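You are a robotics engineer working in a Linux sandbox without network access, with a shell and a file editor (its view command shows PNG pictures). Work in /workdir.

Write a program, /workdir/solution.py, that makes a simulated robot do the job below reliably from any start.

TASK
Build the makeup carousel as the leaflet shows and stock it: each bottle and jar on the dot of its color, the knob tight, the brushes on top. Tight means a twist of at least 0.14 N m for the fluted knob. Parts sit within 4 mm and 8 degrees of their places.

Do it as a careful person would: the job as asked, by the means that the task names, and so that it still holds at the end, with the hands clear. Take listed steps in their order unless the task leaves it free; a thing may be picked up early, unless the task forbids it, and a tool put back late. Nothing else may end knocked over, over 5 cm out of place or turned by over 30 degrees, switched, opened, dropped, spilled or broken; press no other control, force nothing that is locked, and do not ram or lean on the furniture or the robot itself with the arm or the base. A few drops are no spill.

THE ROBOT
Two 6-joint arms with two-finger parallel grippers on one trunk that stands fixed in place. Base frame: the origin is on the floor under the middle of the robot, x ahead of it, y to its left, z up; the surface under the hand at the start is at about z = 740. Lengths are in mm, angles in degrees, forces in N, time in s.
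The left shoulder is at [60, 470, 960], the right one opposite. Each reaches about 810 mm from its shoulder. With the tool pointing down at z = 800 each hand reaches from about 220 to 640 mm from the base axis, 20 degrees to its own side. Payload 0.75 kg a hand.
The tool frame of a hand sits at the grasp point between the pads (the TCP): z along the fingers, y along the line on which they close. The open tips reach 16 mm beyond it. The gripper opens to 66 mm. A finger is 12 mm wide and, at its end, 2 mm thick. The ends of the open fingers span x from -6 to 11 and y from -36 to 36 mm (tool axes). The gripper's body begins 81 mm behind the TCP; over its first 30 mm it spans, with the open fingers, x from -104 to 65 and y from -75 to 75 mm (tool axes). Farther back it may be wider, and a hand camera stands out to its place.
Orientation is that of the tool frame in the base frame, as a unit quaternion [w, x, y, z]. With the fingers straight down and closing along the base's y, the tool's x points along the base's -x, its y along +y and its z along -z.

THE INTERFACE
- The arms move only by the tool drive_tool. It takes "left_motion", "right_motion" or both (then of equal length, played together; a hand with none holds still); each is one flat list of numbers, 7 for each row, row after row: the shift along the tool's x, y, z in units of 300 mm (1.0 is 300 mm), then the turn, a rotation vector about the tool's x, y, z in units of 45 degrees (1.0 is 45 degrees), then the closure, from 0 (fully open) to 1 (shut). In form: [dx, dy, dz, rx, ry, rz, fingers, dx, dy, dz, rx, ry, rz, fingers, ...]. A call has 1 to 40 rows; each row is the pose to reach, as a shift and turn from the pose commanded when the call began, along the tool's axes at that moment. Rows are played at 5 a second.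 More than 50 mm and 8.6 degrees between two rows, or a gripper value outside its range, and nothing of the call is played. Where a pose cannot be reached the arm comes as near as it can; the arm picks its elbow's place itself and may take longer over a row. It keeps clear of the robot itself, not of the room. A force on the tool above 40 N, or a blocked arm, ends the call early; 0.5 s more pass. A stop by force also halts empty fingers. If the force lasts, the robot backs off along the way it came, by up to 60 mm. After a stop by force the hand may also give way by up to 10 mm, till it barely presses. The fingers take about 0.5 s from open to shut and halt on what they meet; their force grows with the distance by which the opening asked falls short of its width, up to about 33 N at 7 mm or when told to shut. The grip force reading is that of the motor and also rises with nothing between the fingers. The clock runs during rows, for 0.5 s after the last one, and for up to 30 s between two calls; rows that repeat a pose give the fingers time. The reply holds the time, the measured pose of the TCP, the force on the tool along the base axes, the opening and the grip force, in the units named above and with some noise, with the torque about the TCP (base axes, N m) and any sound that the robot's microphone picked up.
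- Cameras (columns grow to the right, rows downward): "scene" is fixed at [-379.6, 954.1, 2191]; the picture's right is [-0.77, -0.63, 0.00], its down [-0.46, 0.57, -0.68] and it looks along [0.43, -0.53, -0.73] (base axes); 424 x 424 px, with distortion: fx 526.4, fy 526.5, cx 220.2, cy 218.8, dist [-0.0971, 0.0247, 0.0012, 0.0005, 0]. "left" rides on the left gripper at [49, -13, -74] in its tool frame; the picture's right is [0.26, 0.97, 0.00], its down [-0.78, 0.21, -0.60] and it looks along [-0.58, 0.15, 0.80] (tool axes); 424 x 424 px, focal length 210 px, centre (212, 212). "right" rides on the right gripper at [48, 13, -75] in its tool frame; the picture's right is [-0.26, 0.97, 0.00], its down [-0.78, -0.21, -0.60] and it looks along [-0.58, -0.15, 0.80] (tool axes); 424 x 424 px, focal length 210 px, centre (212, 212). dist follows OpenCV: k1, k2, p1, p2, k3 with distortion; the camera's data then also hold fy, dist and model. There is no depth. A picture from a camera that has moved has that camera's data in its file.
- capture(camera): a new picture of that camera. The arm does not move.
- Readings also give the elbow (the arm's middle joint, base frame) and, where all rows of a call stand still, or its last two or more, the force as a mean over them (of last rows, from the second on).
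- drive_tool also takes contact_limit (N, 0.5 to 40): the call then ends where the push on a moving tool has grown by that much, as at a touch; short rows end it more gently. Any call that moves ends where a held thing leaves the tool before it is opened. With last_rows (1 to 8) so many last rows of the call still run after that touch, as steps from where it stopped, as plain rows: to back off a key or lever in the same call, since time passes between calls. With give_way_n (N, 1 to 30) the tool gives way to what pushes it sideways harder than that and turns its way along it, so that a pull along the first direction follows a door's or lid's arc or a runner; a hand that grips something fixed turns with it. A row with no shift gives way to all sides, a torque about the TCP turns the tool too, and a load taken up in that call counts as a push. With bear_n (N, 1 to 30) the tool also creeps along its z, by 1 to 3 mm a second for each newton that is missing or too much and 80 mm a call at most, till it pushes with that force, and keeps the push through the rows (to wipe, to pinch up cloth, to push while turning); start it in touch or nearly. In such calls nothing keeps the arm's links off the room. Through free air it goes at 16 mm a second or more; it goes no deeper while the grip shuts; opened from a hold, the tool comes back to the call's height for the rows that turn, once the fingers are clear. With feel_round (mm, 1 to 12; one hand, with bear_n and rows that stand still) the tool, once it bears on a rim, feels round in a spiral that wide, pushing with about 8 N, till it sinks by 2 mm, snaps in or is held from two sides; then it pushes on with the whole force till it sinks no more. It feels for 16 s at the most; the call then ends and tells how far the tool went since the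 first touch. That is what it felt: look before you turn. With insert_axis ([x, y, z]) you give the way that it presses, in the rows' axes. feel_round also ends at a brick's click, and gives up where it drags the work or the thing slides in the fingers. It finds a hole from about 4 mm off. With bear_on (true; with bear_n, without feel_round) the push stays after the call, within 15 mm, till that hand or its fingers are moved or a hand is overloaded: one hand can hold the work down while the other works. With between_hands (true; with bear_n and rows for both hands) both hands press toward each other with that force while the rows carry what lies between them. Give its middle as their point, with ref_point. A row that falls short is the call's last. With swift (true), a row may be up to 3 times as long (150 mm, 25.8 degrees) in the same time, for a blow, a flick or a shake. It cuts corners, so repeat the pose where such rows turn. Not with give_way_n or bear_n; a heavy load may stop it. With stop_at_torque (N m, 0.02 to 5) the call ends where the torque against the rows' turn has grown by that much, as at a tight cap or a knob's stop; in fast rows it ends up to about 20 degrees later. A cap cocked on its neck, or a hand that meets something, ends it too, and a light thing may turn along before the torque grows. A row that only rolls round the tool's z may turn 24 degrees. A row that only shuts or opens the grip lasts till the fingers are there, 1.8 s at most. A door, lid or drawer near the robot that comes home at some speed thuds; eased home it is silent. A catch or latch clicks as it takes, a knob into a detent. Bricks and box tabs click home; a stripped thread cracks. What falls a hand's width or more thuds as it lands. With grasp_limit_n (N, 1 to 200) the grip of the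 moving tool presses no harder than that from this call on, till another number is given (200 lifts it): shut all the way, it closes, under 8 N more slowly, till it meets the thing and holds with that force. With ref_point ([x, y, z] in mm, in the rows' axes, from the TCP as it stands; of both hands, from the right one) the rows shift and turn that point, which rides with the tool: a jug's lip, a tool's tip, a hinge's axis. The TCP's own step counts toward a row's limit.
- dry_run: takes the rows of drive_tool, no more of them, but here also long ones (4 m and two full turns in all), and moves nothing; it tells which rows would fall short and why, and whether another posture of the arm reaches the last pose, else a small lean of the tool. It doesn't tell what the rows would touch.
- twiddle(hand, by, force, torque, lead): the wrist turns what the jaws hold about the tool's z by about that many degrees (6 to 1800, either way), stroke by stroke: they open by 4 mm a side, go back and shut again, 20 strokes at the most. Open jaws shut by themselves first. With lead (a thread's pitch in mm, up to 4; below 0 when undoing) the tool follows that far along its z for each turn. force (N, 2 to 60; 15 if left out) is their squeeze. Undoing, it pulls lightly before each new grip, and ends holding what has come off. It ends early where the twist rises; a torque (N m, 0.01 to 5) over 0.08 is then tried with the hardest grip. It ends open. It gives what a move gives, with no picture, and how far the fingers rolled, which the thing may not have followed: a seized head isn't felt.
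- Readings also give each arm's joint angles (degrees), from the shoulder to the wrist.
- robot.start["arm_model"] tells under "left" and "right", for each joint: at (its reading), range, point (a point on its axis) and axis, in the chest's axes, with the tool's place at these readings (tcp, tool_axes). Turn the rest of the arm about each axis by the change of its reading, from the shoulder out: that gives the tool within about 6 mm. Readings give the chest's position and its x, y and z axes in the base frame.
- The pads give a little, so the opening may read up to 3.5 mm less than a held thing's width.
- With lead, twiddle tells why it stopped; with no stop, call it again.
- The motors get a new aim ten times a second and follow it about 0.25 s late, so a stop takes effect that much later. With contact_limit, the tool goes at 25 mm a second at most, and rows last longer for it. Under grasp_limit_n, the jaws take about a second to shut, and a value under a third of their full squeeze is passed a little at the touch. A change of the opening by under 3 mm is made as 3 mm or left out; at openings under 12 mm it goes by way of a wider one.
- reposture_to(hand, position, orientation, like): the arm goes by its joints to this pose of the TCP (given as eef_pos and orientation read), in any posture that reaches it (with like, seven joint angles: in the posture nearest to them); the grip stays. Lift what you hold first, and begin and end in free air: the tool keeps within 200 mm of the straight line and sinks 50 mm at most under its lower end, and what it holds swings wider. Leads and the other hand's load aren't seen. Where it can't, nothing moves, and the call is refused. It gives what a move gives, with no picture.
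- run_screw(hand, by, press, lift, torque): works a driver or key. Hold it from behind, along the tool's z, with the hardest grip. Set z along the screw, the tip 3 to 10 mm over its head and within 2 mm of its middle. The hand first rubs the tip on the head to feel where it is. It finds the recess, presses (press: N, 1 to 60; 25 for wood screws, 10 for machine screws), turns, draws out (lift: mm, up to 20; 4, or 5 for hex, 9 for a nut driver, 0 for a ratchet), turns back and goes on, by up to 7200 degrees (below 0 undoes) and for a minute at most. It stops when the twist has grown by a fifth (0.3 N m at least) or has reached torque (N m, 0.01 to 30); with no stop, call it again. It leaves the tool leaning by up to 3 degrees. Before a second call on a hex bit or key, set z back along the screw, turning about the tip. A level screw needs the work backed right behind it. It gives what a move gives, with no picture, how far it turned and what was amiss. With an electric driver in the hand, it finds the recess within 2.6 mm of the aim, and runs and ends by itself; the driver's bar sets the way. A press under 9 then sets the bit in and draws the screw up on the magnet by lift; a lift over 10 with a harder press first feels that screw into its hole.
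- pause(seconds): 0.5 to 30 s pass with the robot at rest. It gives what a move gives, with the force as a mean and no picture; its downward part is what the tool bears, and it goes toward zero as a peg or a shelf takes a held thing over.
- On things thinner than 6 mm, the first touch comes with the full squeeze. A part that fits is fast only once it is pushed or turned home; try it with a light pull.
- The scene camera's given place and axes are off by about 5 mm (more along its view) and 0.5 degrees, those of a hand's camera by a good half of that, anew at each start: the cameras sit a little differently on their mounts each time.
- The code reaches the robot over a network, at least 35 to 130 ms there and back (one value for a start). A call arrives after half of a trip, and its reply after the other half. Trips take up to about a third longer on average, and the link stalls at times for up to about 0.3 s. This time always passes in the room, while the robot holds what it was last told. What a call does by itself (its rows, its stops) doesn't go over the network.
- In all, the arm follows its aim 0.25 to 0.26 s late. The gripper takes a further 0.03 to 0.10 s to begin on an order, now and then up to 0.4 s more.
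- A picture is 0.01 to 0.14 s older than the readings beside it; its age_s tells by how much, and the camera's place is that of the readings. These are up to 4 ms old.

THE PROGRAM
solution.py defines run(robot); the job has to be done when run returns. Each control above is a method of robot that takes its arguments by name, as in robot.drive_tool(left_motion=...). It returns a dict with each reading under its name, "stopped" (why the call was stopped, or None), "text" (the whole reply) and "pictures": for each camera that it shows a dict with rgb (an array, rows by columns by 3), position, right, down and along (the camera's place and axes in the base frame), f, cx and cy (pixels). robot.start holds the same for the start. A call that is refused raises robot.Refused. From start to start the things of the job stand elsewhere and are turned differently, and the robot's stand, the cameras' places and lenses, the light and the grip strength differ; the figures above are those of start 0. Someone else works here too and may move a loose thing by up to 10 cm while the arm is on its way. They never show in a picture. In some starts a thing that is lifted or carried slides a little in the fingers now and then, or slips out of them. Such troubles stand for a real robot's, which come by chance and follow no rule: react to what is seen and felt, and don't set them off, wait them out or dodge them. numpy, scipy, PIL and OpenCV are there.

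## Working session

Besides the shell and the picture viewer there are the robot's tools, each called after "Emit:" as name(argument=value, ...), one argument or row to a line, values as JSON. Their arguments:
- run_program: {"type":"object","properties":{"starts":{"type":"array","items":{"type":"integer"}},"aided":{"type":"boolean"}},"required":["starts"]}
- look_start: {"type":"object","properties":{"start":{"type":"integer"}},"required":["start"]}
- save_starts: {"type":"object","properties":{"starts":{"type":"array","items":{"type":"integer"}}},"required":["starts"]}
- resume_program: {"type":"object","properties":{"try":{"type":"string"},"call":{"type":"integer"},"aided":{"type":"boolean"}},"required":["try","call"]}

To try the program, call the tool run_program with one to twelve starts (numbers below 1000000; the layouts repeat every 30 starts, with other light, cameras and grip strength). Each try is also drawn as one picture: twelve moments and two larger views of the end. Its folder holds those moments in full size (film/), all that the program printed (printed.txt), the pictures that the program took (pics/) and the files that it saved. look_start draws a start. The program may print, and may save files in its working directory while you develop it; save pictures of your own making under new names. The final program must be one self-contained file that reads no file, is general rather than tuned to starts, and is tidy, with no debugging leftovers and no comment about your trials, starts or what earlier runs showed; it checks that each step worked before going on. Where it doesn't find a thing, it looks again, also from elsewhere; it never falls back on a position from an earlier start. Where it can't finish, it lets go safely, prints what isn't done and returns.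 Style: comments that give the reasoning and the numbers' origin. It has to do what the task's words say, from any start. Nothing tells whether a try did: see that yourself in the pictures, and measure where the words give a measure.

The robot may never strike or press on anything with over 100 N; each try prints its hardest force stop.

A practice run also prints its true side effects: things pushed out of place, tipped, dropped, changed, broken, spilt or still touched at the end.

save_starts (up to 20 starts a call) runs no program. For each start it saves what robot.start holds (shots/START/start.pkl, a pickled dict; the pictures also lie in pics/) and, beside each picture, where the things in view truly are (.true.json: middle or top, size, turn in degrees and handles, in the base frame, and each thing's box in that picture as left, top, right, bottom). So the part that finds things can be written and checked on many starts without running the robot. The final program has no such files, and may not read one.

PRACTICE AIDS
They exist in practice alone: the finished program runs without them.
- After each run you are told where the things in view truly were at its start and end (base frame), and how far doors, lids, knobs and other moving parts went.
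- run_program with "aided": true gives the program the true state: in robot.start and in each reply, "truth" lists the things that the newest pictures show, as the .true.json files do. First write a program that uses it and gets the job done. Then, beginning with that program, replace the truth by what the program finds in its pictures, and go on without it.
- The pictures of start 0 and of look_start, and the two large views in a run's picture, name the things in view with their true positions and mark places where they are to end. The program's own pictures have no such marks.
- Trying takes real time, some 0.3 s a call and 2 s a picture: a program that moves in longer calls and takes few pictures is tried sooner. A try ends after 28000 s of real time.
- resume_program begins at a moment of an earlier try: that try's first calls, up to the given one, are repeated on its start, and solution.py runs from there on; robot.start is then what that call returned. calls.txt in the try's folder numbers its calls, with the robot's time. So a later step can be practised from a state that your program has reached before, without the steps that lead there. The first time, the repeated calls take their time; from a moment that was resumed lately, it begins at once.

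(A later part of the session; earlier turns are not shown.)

```bash
cd /workdir; cat src/g_arm.py src/h_find.py
```

```text
# -------------------------------------------------------------------------------- motion

OPEN = 66.0
PAD = np.array([1.5, 0.0, 8.0])   # the middle of the pads, in the tool's frame
STIFFNESS = np.array([0.75, 4.6, 4.0, 1.4, 0.65, 0.18])   # N m for a degree between aim and reading
# Friction: by how many degrees each joint's aim leads its reading at rest (row 0), while it
# moves up (row 1) and while it moves down (row -1), and how much a short move of it scatters.
LEAD = np.array([[0, -0.15, 0, 0, 0, 0], [0.1, 0.95, 0.45, 0.35, 0.22, 0.2], [-0.1, 0.15, -0.45, -0.35, -0.22, -0.2]])
SHOULDER_LEAD = (0, -0.1, -0.22)   # in the same rows: what each N m of the arm's own weight adds
SHOULDER_LIMIT = 11.6   # N m of weight; under more, the shoulder does not rise
SCATTER = np.array([0.06, 0.15, 0.15, 0.2, 0.13, 0.15])


class Trouble(Exception):
    """A step did not work; the message says how."""


class Arm:
    """One arm. It takes true poses, and makes up for its readings' errors and its friction."""

    def __init__(self, robot, side):
        self.robot, self.side = robot, side
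        self.calibration = Calibration(side)
        self.closure = 0.0
        self.held = None
        self.skew = None   # while it watches the other hand: the shift that makes the two see alike
        self.mate = None
        self.note(robot.start)
        self.aim = self.q.copy()
        self.bias = np.zeros(6)   # what the last moves needed on top of LEAD

    def note(self, reply):
        self.reply = reply
        self.q = read_joints(self.side, reply)
        self.gap = reply[self.side + "_finger_gap"]
        if self.mate and self.mate.reply is not reply:   # an arm at rest creeps by millimetres
            self.mate.note(reply)

    @property
    def T(self):
        return self.calibration.tool(self.q)

    @property
    def watcher(self):
        """The arm whose camera best shows how this one's load meets its seat."""
        return self if self.mate.skew is None else self.mate

    @property
    def mass(self):
        return self.held.kind.mass if self.held else 0.0

    def balls(self, q, gap):
        """Balls that fill the hand and the forearm."""
        T, joints = self.calibration.tool(q), chain(self.side, self.calibration.true_joints(q))[1]
        hand = hand_balls(self.side, round(gap))
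        forearm = np.c_[np.linspace(joints[3], joints[2], 8), np.full(8, 40)]
        return np.vstack([np.c_[carry(T, hand[:, :3]), hand[:, 3]], forearm])

    def reading_for(self, T):
        q = self.calibration.reading_for(T)
        if q is None:
            raise Trouble("the %s arm cannot reach there" % self.side)
        return q

    def lead(self, q, ways):
        weight = gravity_load(self.side, q)
        lead = LEAD[ways, np.arange(6)] + self.bias - (gravity_load(self.side, q, self.mass) - weight) / STIFFNESS
        lead[1] = min(lead[1] + SHOULDER_LEAD[ways[1]] * weight[1], 69.8 - q[1])   # its range ends at 70
        return lead

    def play(self, aims, **options):
        """Plays joint aims as rows. Returns False if the robot ended the call early."""
        # Within the limits for a row. Under a heavy load, haste reads as a force and stops the call.
        steps, longest = [self.aim], 40 if self.mass < 0.2 else 16
        for aim in aims:
            d = offset(chain(self.side, steps[-1])[0], chain(self.side, aim)[0])
            rolls = np.array_equal(steps[-1][:5], aim[:5])
            n = 1 + int(max(norm(d[:3]) / longest, norm(d[3:]) / (16 if rolls else 7.5)))
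            steps += list(np.linspace(steps[-1], aim, n + 1)[1:])
        # Twenty rows turn by less than half a circle, so their rotation vectors stay unambiguous.
        for first in range(1, len(steps), 20):
            start, batch = chain(self.side, self.aim)[0], steps[first:first + 20]
            rows = [np.r_[offset(start, chain(self.side, aim)[0]) / np.repeat((300, 45), 3), self.closure]
                    for aim in batch]
            try:
                self.note(self.robot.drive_tool(**{self.side + "_motion": np.ravel(rows).tolist()}, **options))
            except self.robot.Refused as refusal:
                raise Trouble("a move was refused (%s)" % refusal)
            if self.reply["stopped"] or "out of reach" in self.reply["text"]:
                self.take_aim()
                return False
            self.aim = batch[-1]
        return True

    def take_aim(self):
        """Rows count from the commanded pose. Where a call has left that unknown, this sets it."""
        self.aim = self.q.copy()
        reading = [self.reply[self.side + name] for name in ("_eef_pos", "_orientation", "_joint angles")]
        with contextlib.suppress(self.robot.Refused):
            self.note(self.robot.reposture_to(hand=self.side, **dict(zip(("position", "orientation", "like"), reading))))

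    @property
    def grips(self):
        # The pads give by up to 3.5 mm, and by 1.3 mm on the thin dividers.
        return self.held is not None and self.gap > max(self.held.kind.grip.width - 5, 1.2)

    def track(self, readings, free=True):
        """Leads the joints through a list of readings. In free air, it learns from how they follow."""
        aims, before, ways, runs, self.skew = [], self.q, np.zeros(6, int), np.zeros(6), None
        for q in readings:
            step = np.where(np.abs(q - before) > 0.03, q - before, 0)
            runs = np.where(step * ways < 0, 0, runs) + np.abs(step)
            ways = np.where(step != 0, np.sign(step).astype(int), ways)
            before = before + step
            aims.append(q + self.lead(q, ways))
        finished = self.play(aims + aims[-1:])
        if self.held and not self.grips:
            raise Trouble("the %s slipped out of the fingers" % self.held.name)
        if not finished:
            raise Trouble("the %s arm was stopped" % self.side)
        if free:
            self.bias += 0.5 * np.clip(readings[-1] - self.q, -1, 1) * (ways != 0)

    def straight(self, A, B, step):
        """Readings along the straight way between two poses, with a gentle start and end."""
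        d = offset(A, B)
        n = 2 + int(1.5 * max(norm(d[:3]) / step, norm(d[3:]) / 7))
        return [self.reading_for(A @ nudge(d * share)) for share in eased(n)]

    def line(self, T, step=25, free=True):
        self.track(self.straight(self.T, T, step), free)

    def settle(self, T, point, spreads, tries=8):
        """Corrects until a point that rides with the tool is where it would be with the tool at T,
        to within spreads (shifts and turns in the base's axes)."""
        frame = pose(point, T[:3, :3].T)
        for attempt in range(tries + 1):
            miss = offset(self.T @ frame, T @ frame) / spreads
            # That is five times the scatter of a move, and more force than friction feigns.
            if attempt and miss[2] * spreads[2] < -5 and self.reply[self.side + "_force"][2] > 7:
                self.relax()
                raise Trouble("the %s hand has come down on something" % self.side)
            if norm(miss) < 1 or attempt == tries:
                return
            J = transfer(inverse(frame)) @ jacobian(self.side, self.q) / np.array(spreads)[:, None]
            # Each joint that moves adds its scatter, so as few as possible are to move.
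            offers = []
            for chosen in itertools.product((0, 1), repeat=6):
                A = J * chosen
                step = np.linalg.solve(A.T @ A + np.eye(6) / 4, A.T @ miss)
                offers.append((norm(miss - A @ step) ** 2 + norm(A * SCATTER) ** 2, step))
            self.track([self.q + min(offers[1:], key=lambda offer: offer[0])[1]])

    def roll(self, angle):
        """Rolls the downward hand to an angle. Returns the twist (N m) that the wrist then bears,
        its own friction included: the mean of what its lag and the torque reading tell."""
        for step in np.linspace(self.aim[5], angle, 2 + int(abs(angle - self.aim[5]) / 160))[1:]:
            if not self.play([np.r_[self.aim[:5], step]] * 2):
                raise Trouble("the %s wrist was stopped" % self.side)
        return ((self.aim[5] - self.q[5]) * STIFFNESS[5] + self.reply[self.side + "_torque"][2]) / 2

    def open_to(self, gap):
        if abs(self.closure - (1 - min(gap, OPEN) / OPEN)) > 0.01:
            self.closure = 1 - min(gap, OPEN) / OPEN
            self.play([self.aim] * 2)

    def shut(self):
        self.closure = 1.0
        self.play([self.aim] * 2, grasp_limit_n=200)

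    def relax(self):
        """Stops pressing on what the hand has met."""
        self.play([self.q + self.lead(self.q, np.zeros(6, int))] * 2)

    def look(self):
        picture = Picture(self.robot.capture(camera=self.side)["pictures"][self.side], self.calibration, self.q)
        picture.cover_fingers(self.gap)
        if self.skew is not None:
            picture.skew = self.skew
        return picture


def eased(n):
    return (1 - np.cos(np.pi * np.arange(1, n + 1) / n)) / 2


def swing(a, b):
    """Readings between two postures, by the joints."""
    n = 2 + int(1.5 * np.max(np.abs(b - a) / (4, 4, 5, 7, 7, 7)))
    return [a + (b - a) * share for share in eased(n)]


# ------------------------------------------------------------------------ finding things

# Where the pads go on a part, how wide it is there, and the turns at which they lie flat on it
# (a period as for parts). The fingertips reach 9 mm lower than these points. With the tool's best
# tilt, its camera sees past the part's top to its foot.
Grip = collections.namedtuple("Grip", "points width period tilt", defaults=[0])


class Kind:
    """A sort of part. It looks the same after a turn by its period; 0 means that it is round.
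    Its mass (kg) is what an arm has to bear, and its lead the point that enters its seat first."""

    def __init__(self, name, shape, radius, height, period=0, grip=None, mass=0.05, proxy=None, lead=(0, 0, 0)):
        self.name, self.shape, self.radius, self.height, self.period = name, shape, radius, height, period
        self.grip, self.mass, self.lead = grip, mass, lead
        self.proxy = proxy or shape   # what its colours are looked for with
        self.doubt = 12 if proxy else 4   # px by which the colours alone may misplace it

    def balls(self):
        """Points all over it, as balls without a radius."""
        points = self.shape.edges(np.array([1e4, 0, 0]))[:, :3]
        low = points * (1, 1, 0)
        points = np.vstack([points, low, low * 0.5])
        _, first = np.unique(np.rint(points / (4 + self.radius / 7)), axis=0, return_index=True)
        return np.c_[points[first], np.zeros(len(first))]

    @functools.cache
    def pattern(self, slant):
        """Points on the part and on the table round it, with their paints and weights, for an eye
        that lies toward +x, slant degrees from straight above. They hold for any turn of the part."""
        R = turn(1, slant)
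        middle = UP * self.height / 2
        eye = middle + R[:, 2] * 420
        half = 1.25 * np.hypot(self.radius, self.height / 2 * R[0, 2]) + 8
        u, v = np.meshgrid(*[np.linspace(-half, half, 41)] * 2)
        rays = middle + np.outer(u, R[:, 0]) + np.outer(v, R[:, 1]) - eye
        ground = eye - rays * (eye[2] / rays[:, 2:])
        names = np.array([str(paint) for paint, _, _ in self.proxy.solids] + ["ground"])
        casts = [self.proxy.cast(ground @ turn(2, yaw), eye @ turn(2, yaw)) for yaw in (0, 30, 60, 90)]
        seen = np.array([names[which] for which, _ in casts])
        paints = np.where((seen == seen[0]).all(0), seen[0], "None")
        away = cv2.distanceTransform((seen == "ground").all(0).reshape(u.shape).astype(np.uint8), cv2.DIST_L2, 3)
        away = away.ravel() * half / 20
        paints[(paints == "ground") & ((away < 3) | (away > 8 + half / 20))] = "None"
        points = ground + casts[0][1][:, None] * (eye - ground)
        groups = {p: np.flatnonzero(paints == p) for p in sorted(set(paints) - {"None"})}
        shares = {p: np.sqrt(len(i)) for p, i in groups.items() if p != "ground"}
        shares["ground"] = 0.4 * sum(shares.values())
        pattern = []
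        for paint, i in groups.items():
            share = shares[paint] / sum(shares.values())
            i = i[np.random.RandomState(0).permutation(len(i))[:int(4 + 60 * share)]]
            pattern.append((paint, points[i], share))
        return pattern

    def colour_score(self, picture, spots, thinning=1):
        """For each spot on the table: how much the picture looks as if the part stood there
        (0 to 1), and how much that view counts."""
        camera = picture.camera
        back = inverse(camera)
        feet = np.c_[spots, np.full(len(spots), TABLE_Z)]
        to_eye = camera[:3, 3] - feet - UP * self.height / 2
        distance = np.linalg.norm(to_eye, axis=1)
        slants = 10 * np.rint(np.degrees(np.arccos(to_eye[:, 2] / distance)) / 10).astype(int)
        middles = carry(back, feet + UP * self.height / 2)
        in_view = (middles[:, 2] > 30) & (np.abs(middles[:, :2]).max(1) < middles[:, 2] + self.radius)
        score, cover = np.zeros((2, len(spots)))
        for slant in np.unique(slants[in_view & (slants <= 60)]):
            i = np.flatnonzero(in_view & (slants == slant))
            toward = unit(to_eye[i] * (1, 1, 0))
            axes = np.stack([toward, np.cross(UP, toward), toward * 0 + UP], 1) @ camera[:3, :3]
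            for paint, points, share in self.pattern(int(slant)):
                pixels = picture.project(carry(back, feet[i])[:, None] + points[::thinning] @ axes)
                shown = picture.shows(pixels)
                u, v = np.moveaxis(np.rint(pixels).astype(int) * shown[..., None], -1, 0)
                # A geometric mean over the paints, so that each of them has to be there.
                alike = ((likeness(picture.tints[v, u], paint) * shown).sum(1) + 0.03) / (shown.sum(1) + 0.1)
                score[i] += share * np.log(np.maximum(alike, 0.01))
                cover[i] += share * shown.mean(1)
        return np.exp(score) * (cover > 0), np.clip(2 * cover - 1, 0, 1) * np.minimum(350 / distance, 1.5) ** 2

    def likely_spots(self, pictures, taken=(), count=1, last=(0, 0)):
        """The spots on the table, clear of the (spot, radius) that are taken, where the pictures
        together best show the part: (score, spot). Its last known spot is looked at first."""
        def agreement(spots, thinning):
            scores, weights = np.moveaxis([self.colour_score(p, spots, thinning) for p in pictures], 1, 0)
            return (scores * weights).sum(0) / (weights.sum(0) + 0.03 * len(pictures))

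        def grid(middle, half, step):
            x, y = np.meshgrid(*(m + np.arange(-(h // step), h // step + 1) * step for m, h in zip(middle, half)))
            return np.c_[x.ravel(), y.ravel()]

        step = 4 + self.radius // 4
        spots = grid((455, 0), (305, 700), step)   # all that the arms reach of the table
        for at, radius in taken:
            spots = spots[np.linalg.norm(spots - at, axis=1) > self.radius + radius - 6]
        rough, found = agreement(spots, 4), []
        seeds = [last] if np.linalg.norm(spots - last, axis=1).min() < step else []
        for _ in range(count):
            seeds.append(spots[rough.argmax()])
            rough[np.linalg.norm(spots - seeds[-1], axis=1) < 2 * self.radius] = -1
        for spot in seeds:
            for _ in range(3):   # uphill, until the best spot is no longer at the grid's border
                near = grid(spot, (step, step), step / 5)
                scores = agreement(near, 1)
                spot, moved = near[scores.argmax()], np.abs(near[scores.argmax()] - spot).max()
                if moved < 0.7 * step:
                    break
            if all(norm(spot - other) > step / 4 for _, other in found):
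                found.append((scores.max(), spot))
        return sorted(found, key=lambda offer: -offer[0])


def lump(paint, radius, z0, z1):
    s = Shape()
    s.solid(paint, prism(polygon(radius), z0, z1))
    return s


def rack_proxy():
    s = lump("pink", 40, 30, 80)
    s.solid(None, prism(rectangle(104, 116), 0, 20))
    return s


FOOT = Kind("foot", foot_shape(), 75, 52, 0, Grip([(0, 0, 38)], 16, 0), 0.0)   # it is never lifted
RING = Kind("glide ring", ring_shape(), 28, 12, 0, Grip([(0, 0, 10.5)], 56, 0))
TURNTABLE = Kind("turntable", turntable_shape(), 113, 38, 360, Grip([(0, 0, 19)], 24, 90), 0.35)
JARS = [Kind(p + " jar", jar_shape(p), 20.4, 40, 0, Grip([(0, 0, 29)], 40.8, 0)) for p in ("yellow", "teal")]
LACQUERS = [Kind(p + " lacquer", lacquer_shape(p), 15, 74, 0, Grip([(0, 0, 56)], 16.2, 0)) for p in ("purple", "red")]
PERFUME = Kind("perfume", bottle_shape("blue", 45, 23.4, 56, "gold", 79), 26, 79, 180, Grip([(0, 0, 71)], 19, 0))
FOUNDATIONS = [Kind(p + " foundation", bottle_shape(p, 27.3, 27.3, 59.4, "black", 83), 20, 83, 90,
                    Grip([(0, 0, 75)], 19, 0)) for p in ("tan", "brown")]
COLUMN = Kind("column", column_shape(), 24, 122, 90, Grip([(0, 0, 82)], 46, 90), 0.1)
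DIVIDER = Kind("divider", divider_shape(), 44, 100, 360, Grip([(-16, 0, 80), (-20, 0, 88)], 4, 180, 13), lead=(-44, 0, 0))
DECK = Kind("deck", deck_shape(), 70, 20, 90, Grip([(*at, 17.5) for at in CUPS], 30, 0), 0.12)
KNOB = Kind("knob", knob_shape(), 14.8, 37, 0, Grip([(0, 0, 26)], 29.6, 0))
BRUSH = Kind("brush", brush_shape(), 17.3, 70, 0, Grip([(0, 0, 57)], 34.8, 0, 15))
RACK = Kind("rack", rack_shape(RACK_SLOTS), 70, 104, 180, proxy=rack_proxy())
EMPTY_RACK = Kind("rack", rack_shape(), 78, 20, 360, proxy=lump("rack", 52, 0, 20))
# In the order of the search: a thing that has the colours of another comes after it.
KIT = [TURNTABLE, FOOT, DECK, RACK, PERFUME, *LACQUERS, *JARS, *FOUNDATIONS, *[BRUSH] * 4, RING, COLUMN, KNOB]


QUARTERS = [upright(0, 0, 0, yaw) for yaw in range(0, 360, 90)]


def toppled(kind, paint, middles, height, rolls=(0,), slope=0):
    """How a part lies once it has fallen over. It is looked for by the paint that it has round a
    point, one of middles mm up its axis, which is then height mm above the table. Returns a kind
    that stands for this patch of paint, and the part's poses in that kind's frame."""
    patch = Kind(kind.name, kind.shape, height, 2 * height, proxy=lump(paint, 0.9 * height, 0, 1.8 * height))
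    return patch, [quarter @ pose(UP * height, turn(1, 90 - slope) @ turn(2, roll)) @ pose(-UP * middle)
                   for quarter, roll, middle in itertools.product(QUARTERS, rolls, middles)]


TOPPLED = {PERFUME: [toppled(PERFUME, "blue", [28], 11.7, [90]), toppled(PERFUME, "blue", [28], 22.5)],
           COLUMN: [toppled(COLUMN, "white", [36, 66], 22.5, [0, 34, 56])],
           KNOB: [toppled(KNOB, "gold", [24], 14.5)],
           BRUSH: [toppled(BRUSH, "bristle", [58], 16.6, slope=5)],
           **{kind: [toppled(kind, kind.name.split()[0], [middle], height)] for kinds, middle, height in
              ((JARS, 16, 20), (LACQUERS, 19, 15), (FOUNDATIONS, 30, 13.7)) for kind in kinds}}


# ----------------------------------------------------------------------------- the survey

LANDMARKS = [FOOT, TURNTABLE, DECK, PERFUME, *LACQUERS, FOUNDATIONS[0]]   # none is like anything else


def finger_sighting(pictures, gap):
    """Where the camera sits on its mount. The fingers are all that stays sharp in a mean picture."""
    first = pictures[0]
    mean = Picture(dict(first.data, rgb=np.mean([p.data["rgb"] for p in pictures], 0)), first.calibration, first.q)
    fit = mean.fit(fingers_shape(gap), inverse(camera_mount(first.calibration.side)),
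                   firmness(Calibration.SPREAD[12:]), reaches=(24, 16, 10, 6, 4, 3, 2, 1.5, 1.5))
    if fit.match < 0.7:
        raise Trouble("a hand camera does not show its fingers where they should be")
    return Sighting(first.calibration, first.q, None, fit)


def colour_sightings(pictures):
    """Rough bearings of the landmarks, picture by picture, for a first calibration."""
    sightings, places = [], {}
    for kind in LANDMARKS:
        found = [(*kind.likely_spots([p])[0], p) for p in pictures]
        scores, spots = np.array([f[0] for f in found]), np.array([f[1] for f in found])
        # Uncalibrated views of one thing lie up to some 60 mm apart.
        friends = (np.linalg.norm(spots[:, None] - spots, axis=2) < 60) & (scores > 0.5)
        group = np.flatnonzero(friends[(friends @ scores ** 4).argmax()])
        if len(group) < 2:
            continue
        places[kind] = upright(*spots[group].mean(0), TABLE_Z)
        for i in group:
            p = found[i][2]
            T = inverse(p.camera) @ upright(*spots[i], TABLE_Z)
            ray = unit(inverse(T)[:3, 3])
            info = np.zeros((6, 6))
            info[:3, :3] = (np.eye(3) - 0.99 * np.outer(ray, ray)) / 4.0 ** 2
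            sightings.append(Sighting(p.calibration, p.q, kind, Fit(T, info, 1.0, 1.0)))
    return sightings, places
```

```bash
cd /workdir; cat src/i_world.py
```

```text
# ------------------------------------------------------------------------- the world model

class Thing:
    """A part and where it is: on the table, on another thing, or in a hand (its parent)."""

    def __init__(self, kind, T, parent=None):
        self.kind, self.name = kind, kind.name
        self.seat = None   # where it has been built in
        self.home = None   # for a part that cannot stand by itself: where it can be put back
        self.tried = []    # the tool's poses in which it could not be taken
        self.put(T, parent)

    def put(self, T, parent=None):
        self.parent = parent
        self.local = T if parent is None else inverse(parent.T) @ T

    @contextlib.contextmanager
    def supposed(self, T):
        """For planning ahead: meanwhile it is taken to be at T."""
        before = self.parent, self.local
        self.put(T)
        yield
        self.parent, self.local = before

    def slide(self, T):
        """Moves it toward a pose as far as it goes by sliding and turning on what it rests on."""
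        level = unturned(self.T)
        d = offset(self.T @ level, T @ level)
        self.put(shifted(spun(self.T, d[5]), (*d[:2], 0)), self.parent)

    @property
    def T(self):
        return self.local if self.parent is None else self.parent.T @ self.local

    @property
    def spot(self):
        return self.T[:2, 3]

    @property
    def lies(self):
        return lean_of(self.T) > 45

    @property
    def ball(self):
        """The middle and the radius of a ball that holds it."""
        return carry(self.T, UP * self.kind.height / 2), np.hypot(self.kind.radius, self.kind.height / 2)

    @property
    def disc(self):
        """The middle and the radius of the patch of table that it takes up."""
        middle, radius = self.ball
        return middle[:2], radius if self.lies else self.kind.radius

    def depth(self, T):
        """How far the fingertips of a tool at T reach below its top."""
        return carry(self.T, self.kind.balls[:, :3])[:, 2].max() - carry(T, PAD)[2] + 9


class Seat(collections.namedtuple("Seat", "host local period entry guide play chamfer",
                                  defaults=(0, 0.0, None, 1.3, 6.5))):
    """A place where a part is to go: its pose on a host (None for the table), after what turn the
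    part fits again (0: any), how far above the seat it first touches, the thing to aim by, from
    how far aside the part still finds its way in, and how deep it may sink on a miss."""

    @property
    def T(self):
        return self.local if self.host is None else self.host.T @ self.local

    @property
    def inside(self):
        """Below this height, the part is past the chamfers."""
        return self.entry - min(self.chamfer, self.entry / 2)

    def turned(self, degrees):
        return self._replace(local=spun(self.local, degrees))


class Table:
    """Where the table top is bare, as two pictures at least show, and where something tall stands."""
    CELL = 5.0
    CORNER = np.array([100.0, -850.0])

    def __init__(self, pictures, things):
        cells = np.moveaxis(np.mgrid[:170, :340], 0, -1) * self.CELL + self.CORNER
        votes = np.zeros(cells.shape[:2], int)
        for p in pictures:
            points = carry(inverse(p.camera), np.insert(cells, 2, TABLE_Z, axis=-1))
            pixels = p.project(points)
            shown = p.shows(pixels) & (points[..., 2] > 50)
            u, v = np.moveaxis(np.rint(pixels).astype(int) * shown[..., None], -1, 0)
            votes += shown & (likeness(p.tints[v, u], "table") > 0.5)
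        known = np.any([np.linalg.norm(cells - t.spot, axis=-1) < t.kind.radius + 12 for t in things], 0)
        speck = np.ones((3, 3), np.uint8)
        other = cv2.morphologyEx((~known & (votes < 2)).astype(np.uint8), cv2.MORPH_OPEN, speck)
        # Toward the robot the table just ends. Elsewhere the leaflet or a wall stands in the way.
        tall = (~known & (votes < 1) & ((cells[..., 0] > 480) | (cells[..., 1] < -560))).astype(np.uint8)
        tall = cv2.morphologyEx(tall, cv2.MORPH_OPEN, np.ones((7, 7), np.uint8))
        self.bare, self.open = (cv2.distanceTransform(1 - m, cv2.DIST_L2, 5) * self.CELL for m in (other, tall))

    def read(self, layer, points):
        i = np.clip(np.rint((points[..., :2] - self.CORNER) / self.CELL).astype(int), 0, np.array(layer.shape) - 1)
        return layer[i[..., 0], i[..., 1]]

    def room(self, spots):
        """How far the table reaches round each spot."""
        return self.read(self.bare, spots)

    def distance(self, points):
        """How far points are from the walls and the leaflet, which is 270 mm high."""
        apart = self.read(self.open, points)
        return np.where(points[:, 1] < -560, apart, np.maximum(apart, points[:, 2] - 1020))


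def room_to_stand(balls):
    """How far balls are from the robot's plate, and from the wide foot and the tower of each arm.
    The sizes are those at which dry_run finds the way barred."""
    x, y, z, radius = balls.T
    off_axis = np.hypot(x - 60, np.abs(y) - 470)
    parts = ((x - 172, z - 835), (off_axis - 109, z - 895), (off_axis - 76, z - 1020))
    return (np.max(parts, 1) - radius).min()


class World:
    """All that is known of the things on the table."""

    def __init__(self):
        self.things = []
        self.table = None

    def loose(self):
        return [t for t in self.things if t.parent is None]

    def clearance(self, balls, apart=(), enough=30.0):
        """The least distance between balls and anything but the table top and the things apart."""
        least = min(enough, room_to_stand(balls), (self.table.distance(balls[:, :3]) - balls[:, 3]).min())
        for thing in self.things:
            if thing not in apart:
                middle, radius = thing.ball
                near = balls[np.linalg.norm(balls[:, :3] - middle, axis=1) - balls[:, 3] < radius + least]
                if len(near):
                    gaps = thing.kind.shape.distance(carry(inverse(thing.T), near[:, :3])) - near[:, 3]
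                    least = min(least, gaps.min())
        return least

    def one(self, kind):
        return self.all(kind)[0]

    def all(self, kind):
        return [t for t in self.things if t.kind is kind]

    def riders(self, thing):
        return [t for t in self.things if t.parent is thing]

    def shape(self, thing):
        """What a thing is looked for by. The rack is mostly hidden by its dividers, so they count
        too. So does the turntable's column, which is much nearer to a camera above."""
        if thing.kind is EMPTY_RACK:
            return rack_shape([t.local for t in self.riders(thing)])
        if any(t.kind is COLUMN and t.seat for t in self.riders(thing)):
            return thing.kind.shape.joined(COLUMN.shape, FLOOR)
        return thing.kind.shape

    def in_the_way(self, thing, camera):
        """The shapes, with their poses in the camera's frame, that may hide some of a thing."""
        def cone(t):
            middle, radius = t.ball
            ray = middle - camera[:3, 3]
            return unit(ray), np.arcsin(min(1.0, radius / norm(ray)))

        (way, width), back = cone(thing), inverse(camera)
        return [(t.kind.shape, back @ t.T) for t in self.things
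                if t is not thing and not (t.parent is thing and thing.kind is EMPTY_RACK)
                and np.arccos(np.clip(cone(t)[0] @ way, -1, 1)) < cone(t)[1] + width]

    def best_views(self, thing, pictures):
        weights = [thing.kind.colour_score(p, thing.spot[None], 2)[1][0] for p in pictures]
        return [pictures[i] for i in np.argsort(weights)[::-1] if weights[i] > 0.1]

    def find_turn(self, thing, pictures, turns, span, pivot=None):
        """Gives a thing the one of some turns at which its edges best agree with the pictures."""
        poses = [spun(thing.T, by, pivot) for by in turns]
        if pictures and len(poses) > 1:
            shape = self.shape(thing)
            scores = [[score for score, _ in p.search(shape, inverse(p.camera) @ poses, span)] for p in pictures]
            thing.put(poses[np.sum(scores, 0).argmax()], thing.parent)

    def sight(self, thing, picture, span, spreads=(6, 6, 6, 2, 2, 5)):
        """Fits a thing to a picture, up to span pixels from where it is expected. The spreads of
        its pose hold in the base's axes."""
        shape, others = self.shape(thing), self.in_the_way(thing, picture.camera)
        expected = inverse(picture.camera) @ thing.T
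        (_, start), = picture.search(shape, [expected], span, others)
        return picture.fit(shape, expected, firmness(spreads, unturned(thing.T)), others, start=start)

    def sight_among(self, thing, picture, poses, span, prior):
        """The best fit of a thing near any of many poses."""
        shape, others = self.shape(thing), self.in_the_way(thing, picture.camera)
        poses = inverse(picture.camera) @ poses
        results = picture.search(shape, poses, span, others)
        best = np.argsort([-score for score, _ in results])[:6]
        return max((picture.fit(shape, poses[i], prior, others, start=results[i][1]) for i in best), key=evidence)

    def locate(self, thing, pictures, least=0.2, lost=False):
        """Puts a thing where the pictures best show one on the table, if they do so with the least
        merit. Returns whether they do. One that is lost may also have toppled."""
        kind, before, offers = thing.kind, thing.T, []
        others = [t for t in self.things if thing not in (t, t.parent)]
        taken = [(t.disc[0], t.kind.radius) for t in others if t.T[2, 3] < TABLE_Z + 30]
        if lost:   # a gold cap must not pass for the knob, nor the leaflet for the column
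            pictures = [p.without(others) for p in pictures]
        ways = [(kind, [np.eye(4)])] + TOPPLED.get(kind, []) * lost + [(RACK, QUARTERS)] * (kind is EMPTY_RACK)
        for finder, rests in ways:
            turns = np.arange(0, max(kind.period, 1) if finder is kind else 90, min(6, 300 / kind.radius))
            spots = [(score, spot) for score, spot in finder.likely_spots(pictures, taken, 5, before[:2, 3])
                     if not lost or self.table.room(spot) > 12]
            for (score, spot), rest in itertools.product(spots, rests):
                if score > max(0.25, 0.6 * spots[0][0]):
                    thing.put(upright(*spot, TABLE_Z) @ rest)
                    views = self.best_views(thing, pictures)[:3]
                    self.find_turn(thing, views[:2], turns, finder.doubt, (*spot, 0))
                    fits = [self.sight(thing, p, finder.doubt) for p in views]
                    merit = score * np.mean([fit.match for fit in fits] or [0]) ** 2
                    if merit < least:
                        continue
                    if lost:
                        thing.slide(views[0].camera @ fits[0].T)
                    if lost and kind in TOPPLED:
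                        # Its edges alone hardly tell one end from the other. Its paints do, and
                        # that it cannot lie within a neighbour.
                        merit *= np.mean([p.paint_match(kind.shape, f.T, kind.height) for p, f in zip(views, fits)])
                        merit *= np.clip(1.3 + self.clearance(moved_balls(thing.T, kind.balls), [thing]) / 10, 0.1, 1)
                    offers.append((merit, thing.T))
        thing.put(max(offers, key=lambda offer: offer[0], default=(0, before))[1])
        return bool(offers)

    def search(self, kinds, pictures):
        """Starts anew, with a thing of each kind that the pictures show. Returns the kinds that they don't."""
        earlier, self.things, missing = {t.kind: t.T for t in self.things}, [], []
        for kind in kinds:
            thing = Thing(kind, earlier.get(kind, np.eye(4)))
            if self.locate(thing, pictures):
                self.things.append(thing)
            else:
                missing.append(kind)
        return missing

    def dot_colours(self, pictures):
        """The tint of the dot in each of the turntable's pockets."""
        turntable, tints = self.one(TURNTABLE), []
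        for at, _ in POCKETS:
            points, seen = np.c_[polygon(6, at), np.full(24, FLOOR + 0.5)], []
            for p in pictures:
                T = inverse(p.camera) @ turntable.T
                pixels = p.project(carry(T, points))
                shown = p.shows(pixels) & (carry(T, points)[:, 2] > 30)
                for shape, where in [(TURNTABLE.shape, T), *self.in_the_way(turntable, p.camera)]:
                    shown &= shape.cast(carry(inverse(where) @ T, points), inverse(where)[:3, 3], -0.4)[0] < 0
                u, v = np.rint(pixels[shown]).astype(int).T
                seen += list(p.tints[v, u])
            tints.append(np.median(seen, 0) if seen else None)
        return tints

    def refine(self, pictures, own_fingers):
        """Fits the calibrations and the places of the things to the edges in all pictures."""
        views = {t: self.best_views(t, pictures) for t in self.things}
        for rough in (True, False):
            sightings = [Sighting(p.calibration, p.q, t, self.sight(t, p, t.kind.doubt if rough else 1))
                         for t in views for p in views[t]]
            places = {t: t.T for t in self.things}
            misses = adjust(own_fingers + [s for s in sightings if s.fit.match > 0.55], places)
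            for thing, T in places.items():
                thing.put(upright(*T[:2, 3], TABLE_Z, yaw_of(T)))
        return misses

    def unpack_rack(self):
        """From now on, the dividers are things of their own."""
        rack = self.one(RACK)
        rack.kind = EMPTY_RACK
        for slot in RACK_SLOTS:
            self.things.append(Thing(DIVIDER, rack.T @ slot, rack))
            self.things[-1].home = Seat(rack, slot, 180, 16, rack)
```

```bash
cd /workdir; cat src/j_plan.py
```

```text
# ------------------------------------------------------------------------------- planning

TRAVEL_Z = TABLE_Z + 145   # over the tallest loose thing, wherever someone may have put it
BRACE_GAP = 18
TILTS = (0, 10, 20, 28, 36, 44, 50, 53, 56, -12, -24)
REST_TILTS = (40, 50, 60, 75, 90)   # for a part that lies; from its axis, like TILTS

# A way to move a thing: the arm, the tool's pose in the thing's frame, and how far the fingers
# open to take it.
Plan = collections.namedtuple("Plan", "cost arm grasp opening")


def leaning(position, yaw, tilt):
    """A tool that points down, and tilt degrees toward yaw. Its camera is on the opposite side."""
    return pose(position, turn(2, yaw) @ turn(1, -tilt) @ POINTING_DOWN)


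def facing(point, yaw, tilt, distance):
    """A leaning tool whose camera sees a point from some distance, a little short of the fingertips."""
    return leaning(point, yaw, tilt) @ pose(np.array([0.33, 0, -0.94]) * distance + (-48, 0, 75))


def turns(period):
    return range(0, 360, period or 15)


def moved_balls(T, balls):
    return np.c_[carry(T, balls[:, :3]), balls[:, 3]]


def room_between(these, those):
    """The least distance between two sets of balls, in space or in a plane."""
    return (np.linalg.norm(these[:, None, :-1] - those[:, :-1], axis=-1) - these[:, -1:] - those[:, -1]).min()


def within_reach(side, T):
    """The pose T, drawn toward the shoulder as far as the arm needs."""
    wrist = T[:3, 3] - T[:3, 2] * HAND - SHOULDER[side]
    excess = norm(wrist[:2]) - np.sqrt(max(590 ** 2 - wrist[2] ** 2, 0))
    return shifted(T, -max(excess, 0) * unit(wrist * (1, 1, 0)))


class Planner:
    """Chooses grasps and ways that the arms can reach and that touch nothing."""

    def __init__(self, world, arms):
        self.world, self.arms = world, arms
        self.keep_clear = []   # discs (spot, radius) on which nothing is to be parked

    def nearer_arm(self, spot):
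        return min(self.arms, key=lambda arm: norm(spot - SHOULDER[arm.side][:2]))

    def clearance(self, arm, q, gap, apart=(), load=None):
        """The room round an arm in a posture, and round its load (kind, pose in the tool's frame).
        apart lists the things and arms that don't count."""
        balls = arm.balls(q, gap)
        # The fingertips may come close to the table top; the rest of the hand may not.
        body = balls[balls[:, 3] > 0]
        least = min((body[:, 2] - body[:, 3]).min() - TABLE_Z, balls[:, 2].min() - TABLE_Z + 10)
        # The robot keeps clear of itself by its readings, not by where the hand truly is.
        least = min(least, room_to_stand(moved_balls(chain(arm.side, q)[0], hand_balls(arm.side, round(gap)))))
        if load:
            balls = np.vstack([balls, moved_balls(arm.calibration.tool(q) @ load[1], load[0].balls)])
        for other in self.arms:
            if other is not arm and other not in apart:
                least = min(least, room_between(balls, other.balls(other.q, other.gap)) - 10)
        return min(least, self.world.clearance(balls, apart))

    def posture_cost(self, arm, T, lift, mass):
        """How awkward it is for an arm to come straight down to T from lift mm above."""
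        postures = [arm.calibration.reading_for(raised(T, by)) for by in (0, lift)]
        cost = sum(strain(q) for q in postures)
        return cost if cost < np.inf and gravity_load(arm.side, postures[0], mass)[1] < SHOULDER_LIMIT else np.inf

    def crowding(self, arm, T, gap, apart, least=2.5):
        """How close the hand comes to other things on its way down to T, as a cost."""
        room = min(self.clearance(arm, arm.reading_for(raised(T, by)), gap, [*apart, *self.arms]) for by in (3, 18, 35))
        return np.inf if room < least else 3 * max(0, 1 - room / 14) ** 2

    def lift_over(self, seat):
        return max(TRAVEL_Z - seat.T[2, 3], seat.entry + 25, 35)

    def grasps(self, arm, thing, seat):
        """The tool's poses, in a thing's frame, in which an arm might hold it: (cost, pose)."""
        grip = thing.kind.grip
        if thing.lies:
            # The tool slants toward the thing's foot, so that it can also hold it upright.
            down = heading(-thing.T[2, :2])
            for tilt, way in itertools.product(REST_TILTS, (1, -1)):
                yield 0.0, leaning(grip.points[0], down + 90 - 90 * way, tilt * way) @ pose(-PAD)
            return
        tilts = [tilt for tilt in TILTS if tilt >= grip.tilt - 24 or seat.host is None]
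        for point, yaw, tilt in itertools.product(grip.points, turns(grip.period), tilts):
            if not grip.period:   # one of the turns is to point straight away from the shoulder
                yaw += heading(carry(thing.T, point)[:2] - SHOULDER[arm.side][:2]) - yaw_of(thing.T)
            # A tool that leans backward hides the seat from its camera. A deep grip is the safer.
            cost = (max(tilt, 0) / 40) ** 2 + (min(tilt - grip.tilt * bool(seat.host), 0) / 18) ** 2 + 2 * (tilt > 45)
            cost += 0.1 * (point[2] - grip.points[0][2])
            # At the very end of the reach, the fingers' last millimetres have to do.
            yield cost, leaning(point, yaw, tilt) @ pose(-PAD - UP * 4 * (tilt > 45))

    def plan(self, thing, seat, lift=None):
        """The cheapest way to take a thing to a seat, or None. With lift, it only rises so far."""
        width, options, known = thing.kind.grip.width, [], {}
        opening = min(OPEN, width + (13 if thing.kind is DIVIDER else 22))

        def cached(function, arm, T, *more):
            key = (function, arm, *np.round(T[:3].ravel(), 2), more[0])
            if key not in known:
                known[key] = function(arm, T, *more)
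            return known[key]

        for arm in self.arms:
            for cost, grasp in self.grasps(arm, thing, seat):
                T = thing.T @ grasp
                cost += sum(3 * np.exp(-(norm(offset(T, tried)) / 22) ** 2) for tried in thing.tried)
                cost += self.posture_cost(arm, T, lift or max(TRAVEL_Z - thing.T[2, 3], 35), thing.kind.mass)
                if thing.kind is FOOT:   # it is best pushed with a pad, not dragged by their friction
                    cost += 1.5 - 1.5 * abs(T[:2, 1] @ unit(seat.T[:2, 3] - thing.spot))
                if cost < np.inf:
                    for end in (seat.turned(by).T @ grasp for by in turns(seat.period)):
                        total = cost + 1.5 * cached(self.posture_cost, arm, end, lift or self.lift_over(seat), thing.kind.mass)
                        if total < np.inf:
                            options.append((Plan(total, arm, grasp, opening), T, end))
        best = None
        for plan, T, end in sorted(options, key=lambda option: option[0].cost):
            if best and plan.cost >= best.cost:
                break
            cost = plan.cost + cached(self.crowding, plan.arm, T, opening, [thing])
            if cost < (best.cost if best else np.inf):
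                cost += cached(self.crowding, plan.arm, end, width + 9, [thing])
                if cost < (best.cost if best else np.inf):
                    best = plan._replace(cost=cost)
        return best

    def best_turn(self, arm, seat, lift=None):
        """The seat, turned so that the arm best brings what it holds there; None if it can't."""
        thing, offers = arm.held, []
        for by in turns(seat.period):
            turned = seat.turned(by)
            T = turned.T @ inverse(thing.local)
            cost = 1.5 * self.posture_cost(arm, T, lift or self.lift_over(seat), arm.mass)
            if cost < np.inf:   # the grip's own error may use up the plan's margin
                offers.append((cost + self.crowding(arm, T, thing.kind.grip.width + 9, [thing], least=0), turned))
        cost, turned = min(offers, key=lambda offer: offer[0], default=(np.inf, None))
        return turned if cost < np.inf else None

    def viewpoint(self, arm, point, distance, turned):
        """A pose from which an arm's camera sees a point from above, some distance away. The hand
        is turned by about so many degrees from pointing away from its shoulder."""
        outward, offers = heading(point[:2] - SHOULDER[arm.side][:2]), []
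        for yaw, tilt, farther in itertools.product(range(-180, 180, 30), (-20, -5, 10, 25), (0, 50)):
            T = facing(point, yaw, tilt, distance + farther)
            T = raised(T, max(0, TRAVEL_Z + 20 - T[2, 3]))
            cost = (wrap(yaw - turned - outward) / 60) ** 2 + (tilt / 30) ** 2 + farther / 25
            offers.append((cost + strain(arm.calibration.reading_for(T)), T))
        for cost, T in sorted(offers, key=lambda offer: offer[0]):
            if cost < np.inf and self.clearance(arm, arm.reading_for(T), OPEN, self.arms) > 15:
                return T
        return within_reach(arm.side, leaning((*point[:2], TRAVEL_Z + 110), outward, 30))

    def lookout(self, helper, arm, seat):
        """A pose from which a helper sees the face of the divider that an arm holds over a seat, all
        the way down, or None."""
        swept = np.vstack([arm.balls(arm.reading_for(raised(arm.T, -by)), arm.gap) for by in (0, 60, 120)])
        point, offers = carry(seat.T, (-10, 0, 105)), []
        for yaw, tilt, distance in itertools.product(turns(0), (20, 35, 50), (230, 280, 330)):
            T, edge_on = facing(point, yaw, tilt, distance), np.cos(np.radians(yaw - yaw_of(seat.T))) ** 2
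            if edge_on < 0.7:
                cost = 3 * edge_on + ((tilt - 35) / 20) ** 2 + distance / 80
                offers.append((cost + strain(helper.calibration.reading_for(T)), T))
        for cost, T in sorted(offers, key=lambda offer: offer[0]):
            if cost < np.inf:
                q = helper.reading_for(T)
                if self.clearance(helper, q, OPEN) > 25 and room_between(helper.balls(q, OPEN), swept) > 35:
                    return T
        return None

    def brace(self, arm):
        """How an arm can pinch the outer end of a divider, clear of a hand that turns the knob:
        the divider and the tool's pose in its frame."""
        def profile(balls):
            return np.c_[np.linalg.norm(balls[:, :2], axis=1), balls[:, 2:]]

        on_knob = raised(self.world.one(DECK).T, DECK_FLOOR + 29) @ leaning((0, 0, 0), 0, 0) @ pose(-PAD)
        swept, offers = hand_balls(arm.side, 40), []
        for divider, tilt in itertools.product(self.world.all(DIVIDER), range(10, 55, 5)):
            grasp = leaning((36, 0, 42), 0, -tilt) @ pose(-PAD)
            postures = [arm.calibration.reading_for(divider.T @ grasp @ pose((0, 0, -back))) for back in (0, 35, 70)]
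            cost = sum(strain(q) for q in postures)
            if cost < np.inf:
                room = min(self.clearance(arm, q, BRACE_GAP, [divider, *self.arms]) for q in postures)
                balls = moved_balls(inverse(on_knob), arm.balls(postures[0], BRACE_GAP))
                spare = room_between(profile(balls), profile(swept))
                if room > 3 and spare > 8:
                    offers.append((cost + 10 / room + 30 / spare, divider, grasp))
        if not offers:
            raise Trouble("the %s hand cannot hold the carousel" % arm.side)
        return min(offers, key=lambda offer: offer[0])[1:]

    def route(self, arm, goal):
        """Readings that take an arm, with what it holds, up, over everything and down to a pose."""
        load = arm.held and (arm.held.kind, arm.held.local)
        lowest = hand_balls(arm.side, round(arm.gap))
        lowest = np.vstack([lowest, moved_balls(load[1], load[0].balls)]) if load else lowest

        def room(q):
            return self.clearance(arm, q, arm.gap, [arm.held], load)

        def over(T, height):
            balls = moved_balls(T, lowest)
            return within_reach(arm.side, raised(T, max(0, height - (balls[:, 2] - balls[:, 3]).min())))

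        offers = []
        for height, inward in itertools.product(TRAVEL_Z + np.array([0, 30, 60, 95, 130]), (0, 60, 120)):
            a, b = over(arm.T, height), over(goal, height)
            across = swing(arm.reading_for(a), arm.reading_for(b))
            if inward:   # a swing bulges away from the shoulder; this draws its middle in
                middle = arm.calibration.tool((across[0] + across[-1]) / 2)
                drawn = shifted(middle, inward * unit((SHOULDER[arm.side] - middle[:3, 3]) * (1, 1, 0)))
                drawn = arm.calibration.reading_for(drawn)
                if strain(drawn) == np.inf:
                    continue
                bend = np.sin(np.pi * eased(len(across)))
                across = list(across + np.outer(bend, drawn - (across[0] + across[-1]) / 2))
            readings = across
            if norm(offset(arm.T, a)) > 4:
                readings = arm.straight(arm.T, a, 30) + readings
            if norm(offset(b, goal)) > 0.1:
                readings = readings + arm.straight(b, goal, 30)
            between = [(p + q) / 2 for p, q in zip(across, across[1:])]
            offers.append((min(room(q) for q in across + between), readings))
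            if offers[-1][0] > 14:
                break
        least, readings = max(offers, key=lambda offer: offer[0])
        if least < 4:
            raise Trouble("no free way for the %s arm" % arm.side)
        return readings

    def parking(self, thing, mover, taker, avoid=()):
        """Seats on the bare table, the best first, that one arm reaches and another reaches with ease."""
        spots = np.mgrid[220:660:15.0, -640:640:15.0].reshape(2, -1).T
        discs = [t.disc for t in self.world.loose() if t is not thing] + [*self.keep_clear, *avoid]
        room = np.min([np.linalg.norm(spots - at, axis=1) - radius for at, radius in discs], 0)
        room = np.minimum(room, self.world.table.room(spots) + 15) - thing.kind.radius
        spots, room = spots[room > 28], room[room > 28]
        costs = np.maximum(0, 1 - room / 70) * 3 + np.linalg.norm(spots - thing.spot, axis=1) / 400
        for arm, far in ((mover, 620), (taker, 530)):
            reach = np.linalg.norm(spots - SHOULDER[arm.side][:2], axis=1)
            costs += (np.maximum(0, reach - far) ** 2 + np.maximum(0, 280 - reach) ** 2) / 45 ** 2
        seats = []
        for spot in spots[np.argsort(costs)]:
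            if all(norm(spot - seat.T[:2, 3]) > 40 for seat in seats) and len(seats) < 10:
                seats.append(Seat(None, upright(*spot, TABLE_Z)))
        return seats

    def stowage(self, thing, seat=None, avoid=()):
        """A plan and a parking place, off the discs to avoid, where a thing then stands; or None.
        With a seat, an arm has to be able to take it on from there to that."""
        mover = self.nearer_arm(thing.spot)
        for taker in self.arms[::-1] if seat else [mover]:
            for parking in self.parking(thing, mover, taker, avoid):
                plan = self.plan(thing, parking)
                with thing.supposed(parking.T):
                    if plan and (not seat or self.plan(thing, seat)):
                        return plan, parking
        return None

    def relaying(self, thing):
        """Like stowage, for a toppled thing that cannot be stood up from where it is: it is laid
        down in the open, with its foot pointing away from an arm or across that arm's way."""
        mover, middle = self.nearer_arm(thing.spot), thing.ball[0] * (1, 1, 0)
        for parking, across in itertools.product(self.parking(thing, mover, mover), (90, -90, 180)):
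            at = parking.T[:3, 3] * (1, 1, 0)
            across += heading(at - SHOULDER[mover.side]) - heading(thing.T[:2, 2])
            parking = Seat(None, shifted(spun(thing.T, across, middle), at - middle), 360)
            plan = self.plan(thing, parking)
            with thing.supposed(parking.T):
                if plan and self.stowage(thing):
                    return plan, parking
        return None

    def site(self):
        """Where to build: a spot that both arms reach well and that few things have to leave.
        Returns it and these things, and keeps the foot's way there clear from now on."""
        foot, offers = self.world.one(FOOT), []
        for spot in [foot.spot, *np.mgrid[310:480:10.0, -160:100:10.0].reshape(2, -1).T]:
            left, right = (norm(spot - SHOULDER[side][:2]) for side in ("left", "right"))
            # The right arm sets most parts and needs to point straight down over the middle.
            cost = (max(0, right - 520) / 22) ** 2 + (max(0, left - 580) / 35) ** 2
            if spot[0] < 310 or right > 545 or cost > 25 or self.world.table.room(spot) < FOOT.radius - 5:
                continue
            lane = np.linspace(foot.spot, spot, 12)
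            blockers = []
            for t in self.world.loose():
                beside_lane = np.linalg.norm(lane - t.spot, axis=1).min() - t.kind.radius - FOOT.radius
                beside_rim = norm(spot - t.spot) - t.kind.radius - TURNTABLE.radius
                # The ring and the turntable are gone by the time the carousel is wide. The knob
                # and the brushes are taken from beside it when it is tall.
                needed = -np.inf if t.kind in (RING, TURNTABLE) else 45 if t.kind in (KNOB, BRUSH) else 22
                if t is not foot and (beside_lane < 8 + t.kind.height / 8 or beside_rim < needed):
                    blockers.append(t)
                    cost += {EMPTY_RACK: np.inf, TURNTABLE: 6, DECK: 3}.get(t.kind, 1)
            discs = [(at, FOOT.radius) for at in lane] + [(spot, TURNTABLE.radius + 25)]
            offers.append((cost + norm(spot - foot.spot) / 300, spot, discs, blockers))
        cost, *choice = min(offers, key=lambda offer: offer[0], default=(np.inf,))
        if cost == np.inf:
            raise Trouble("no room for the carousel within reach of both arms")
        spot, self.keep_clear, blockers = choice
        return spot, blockers
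```

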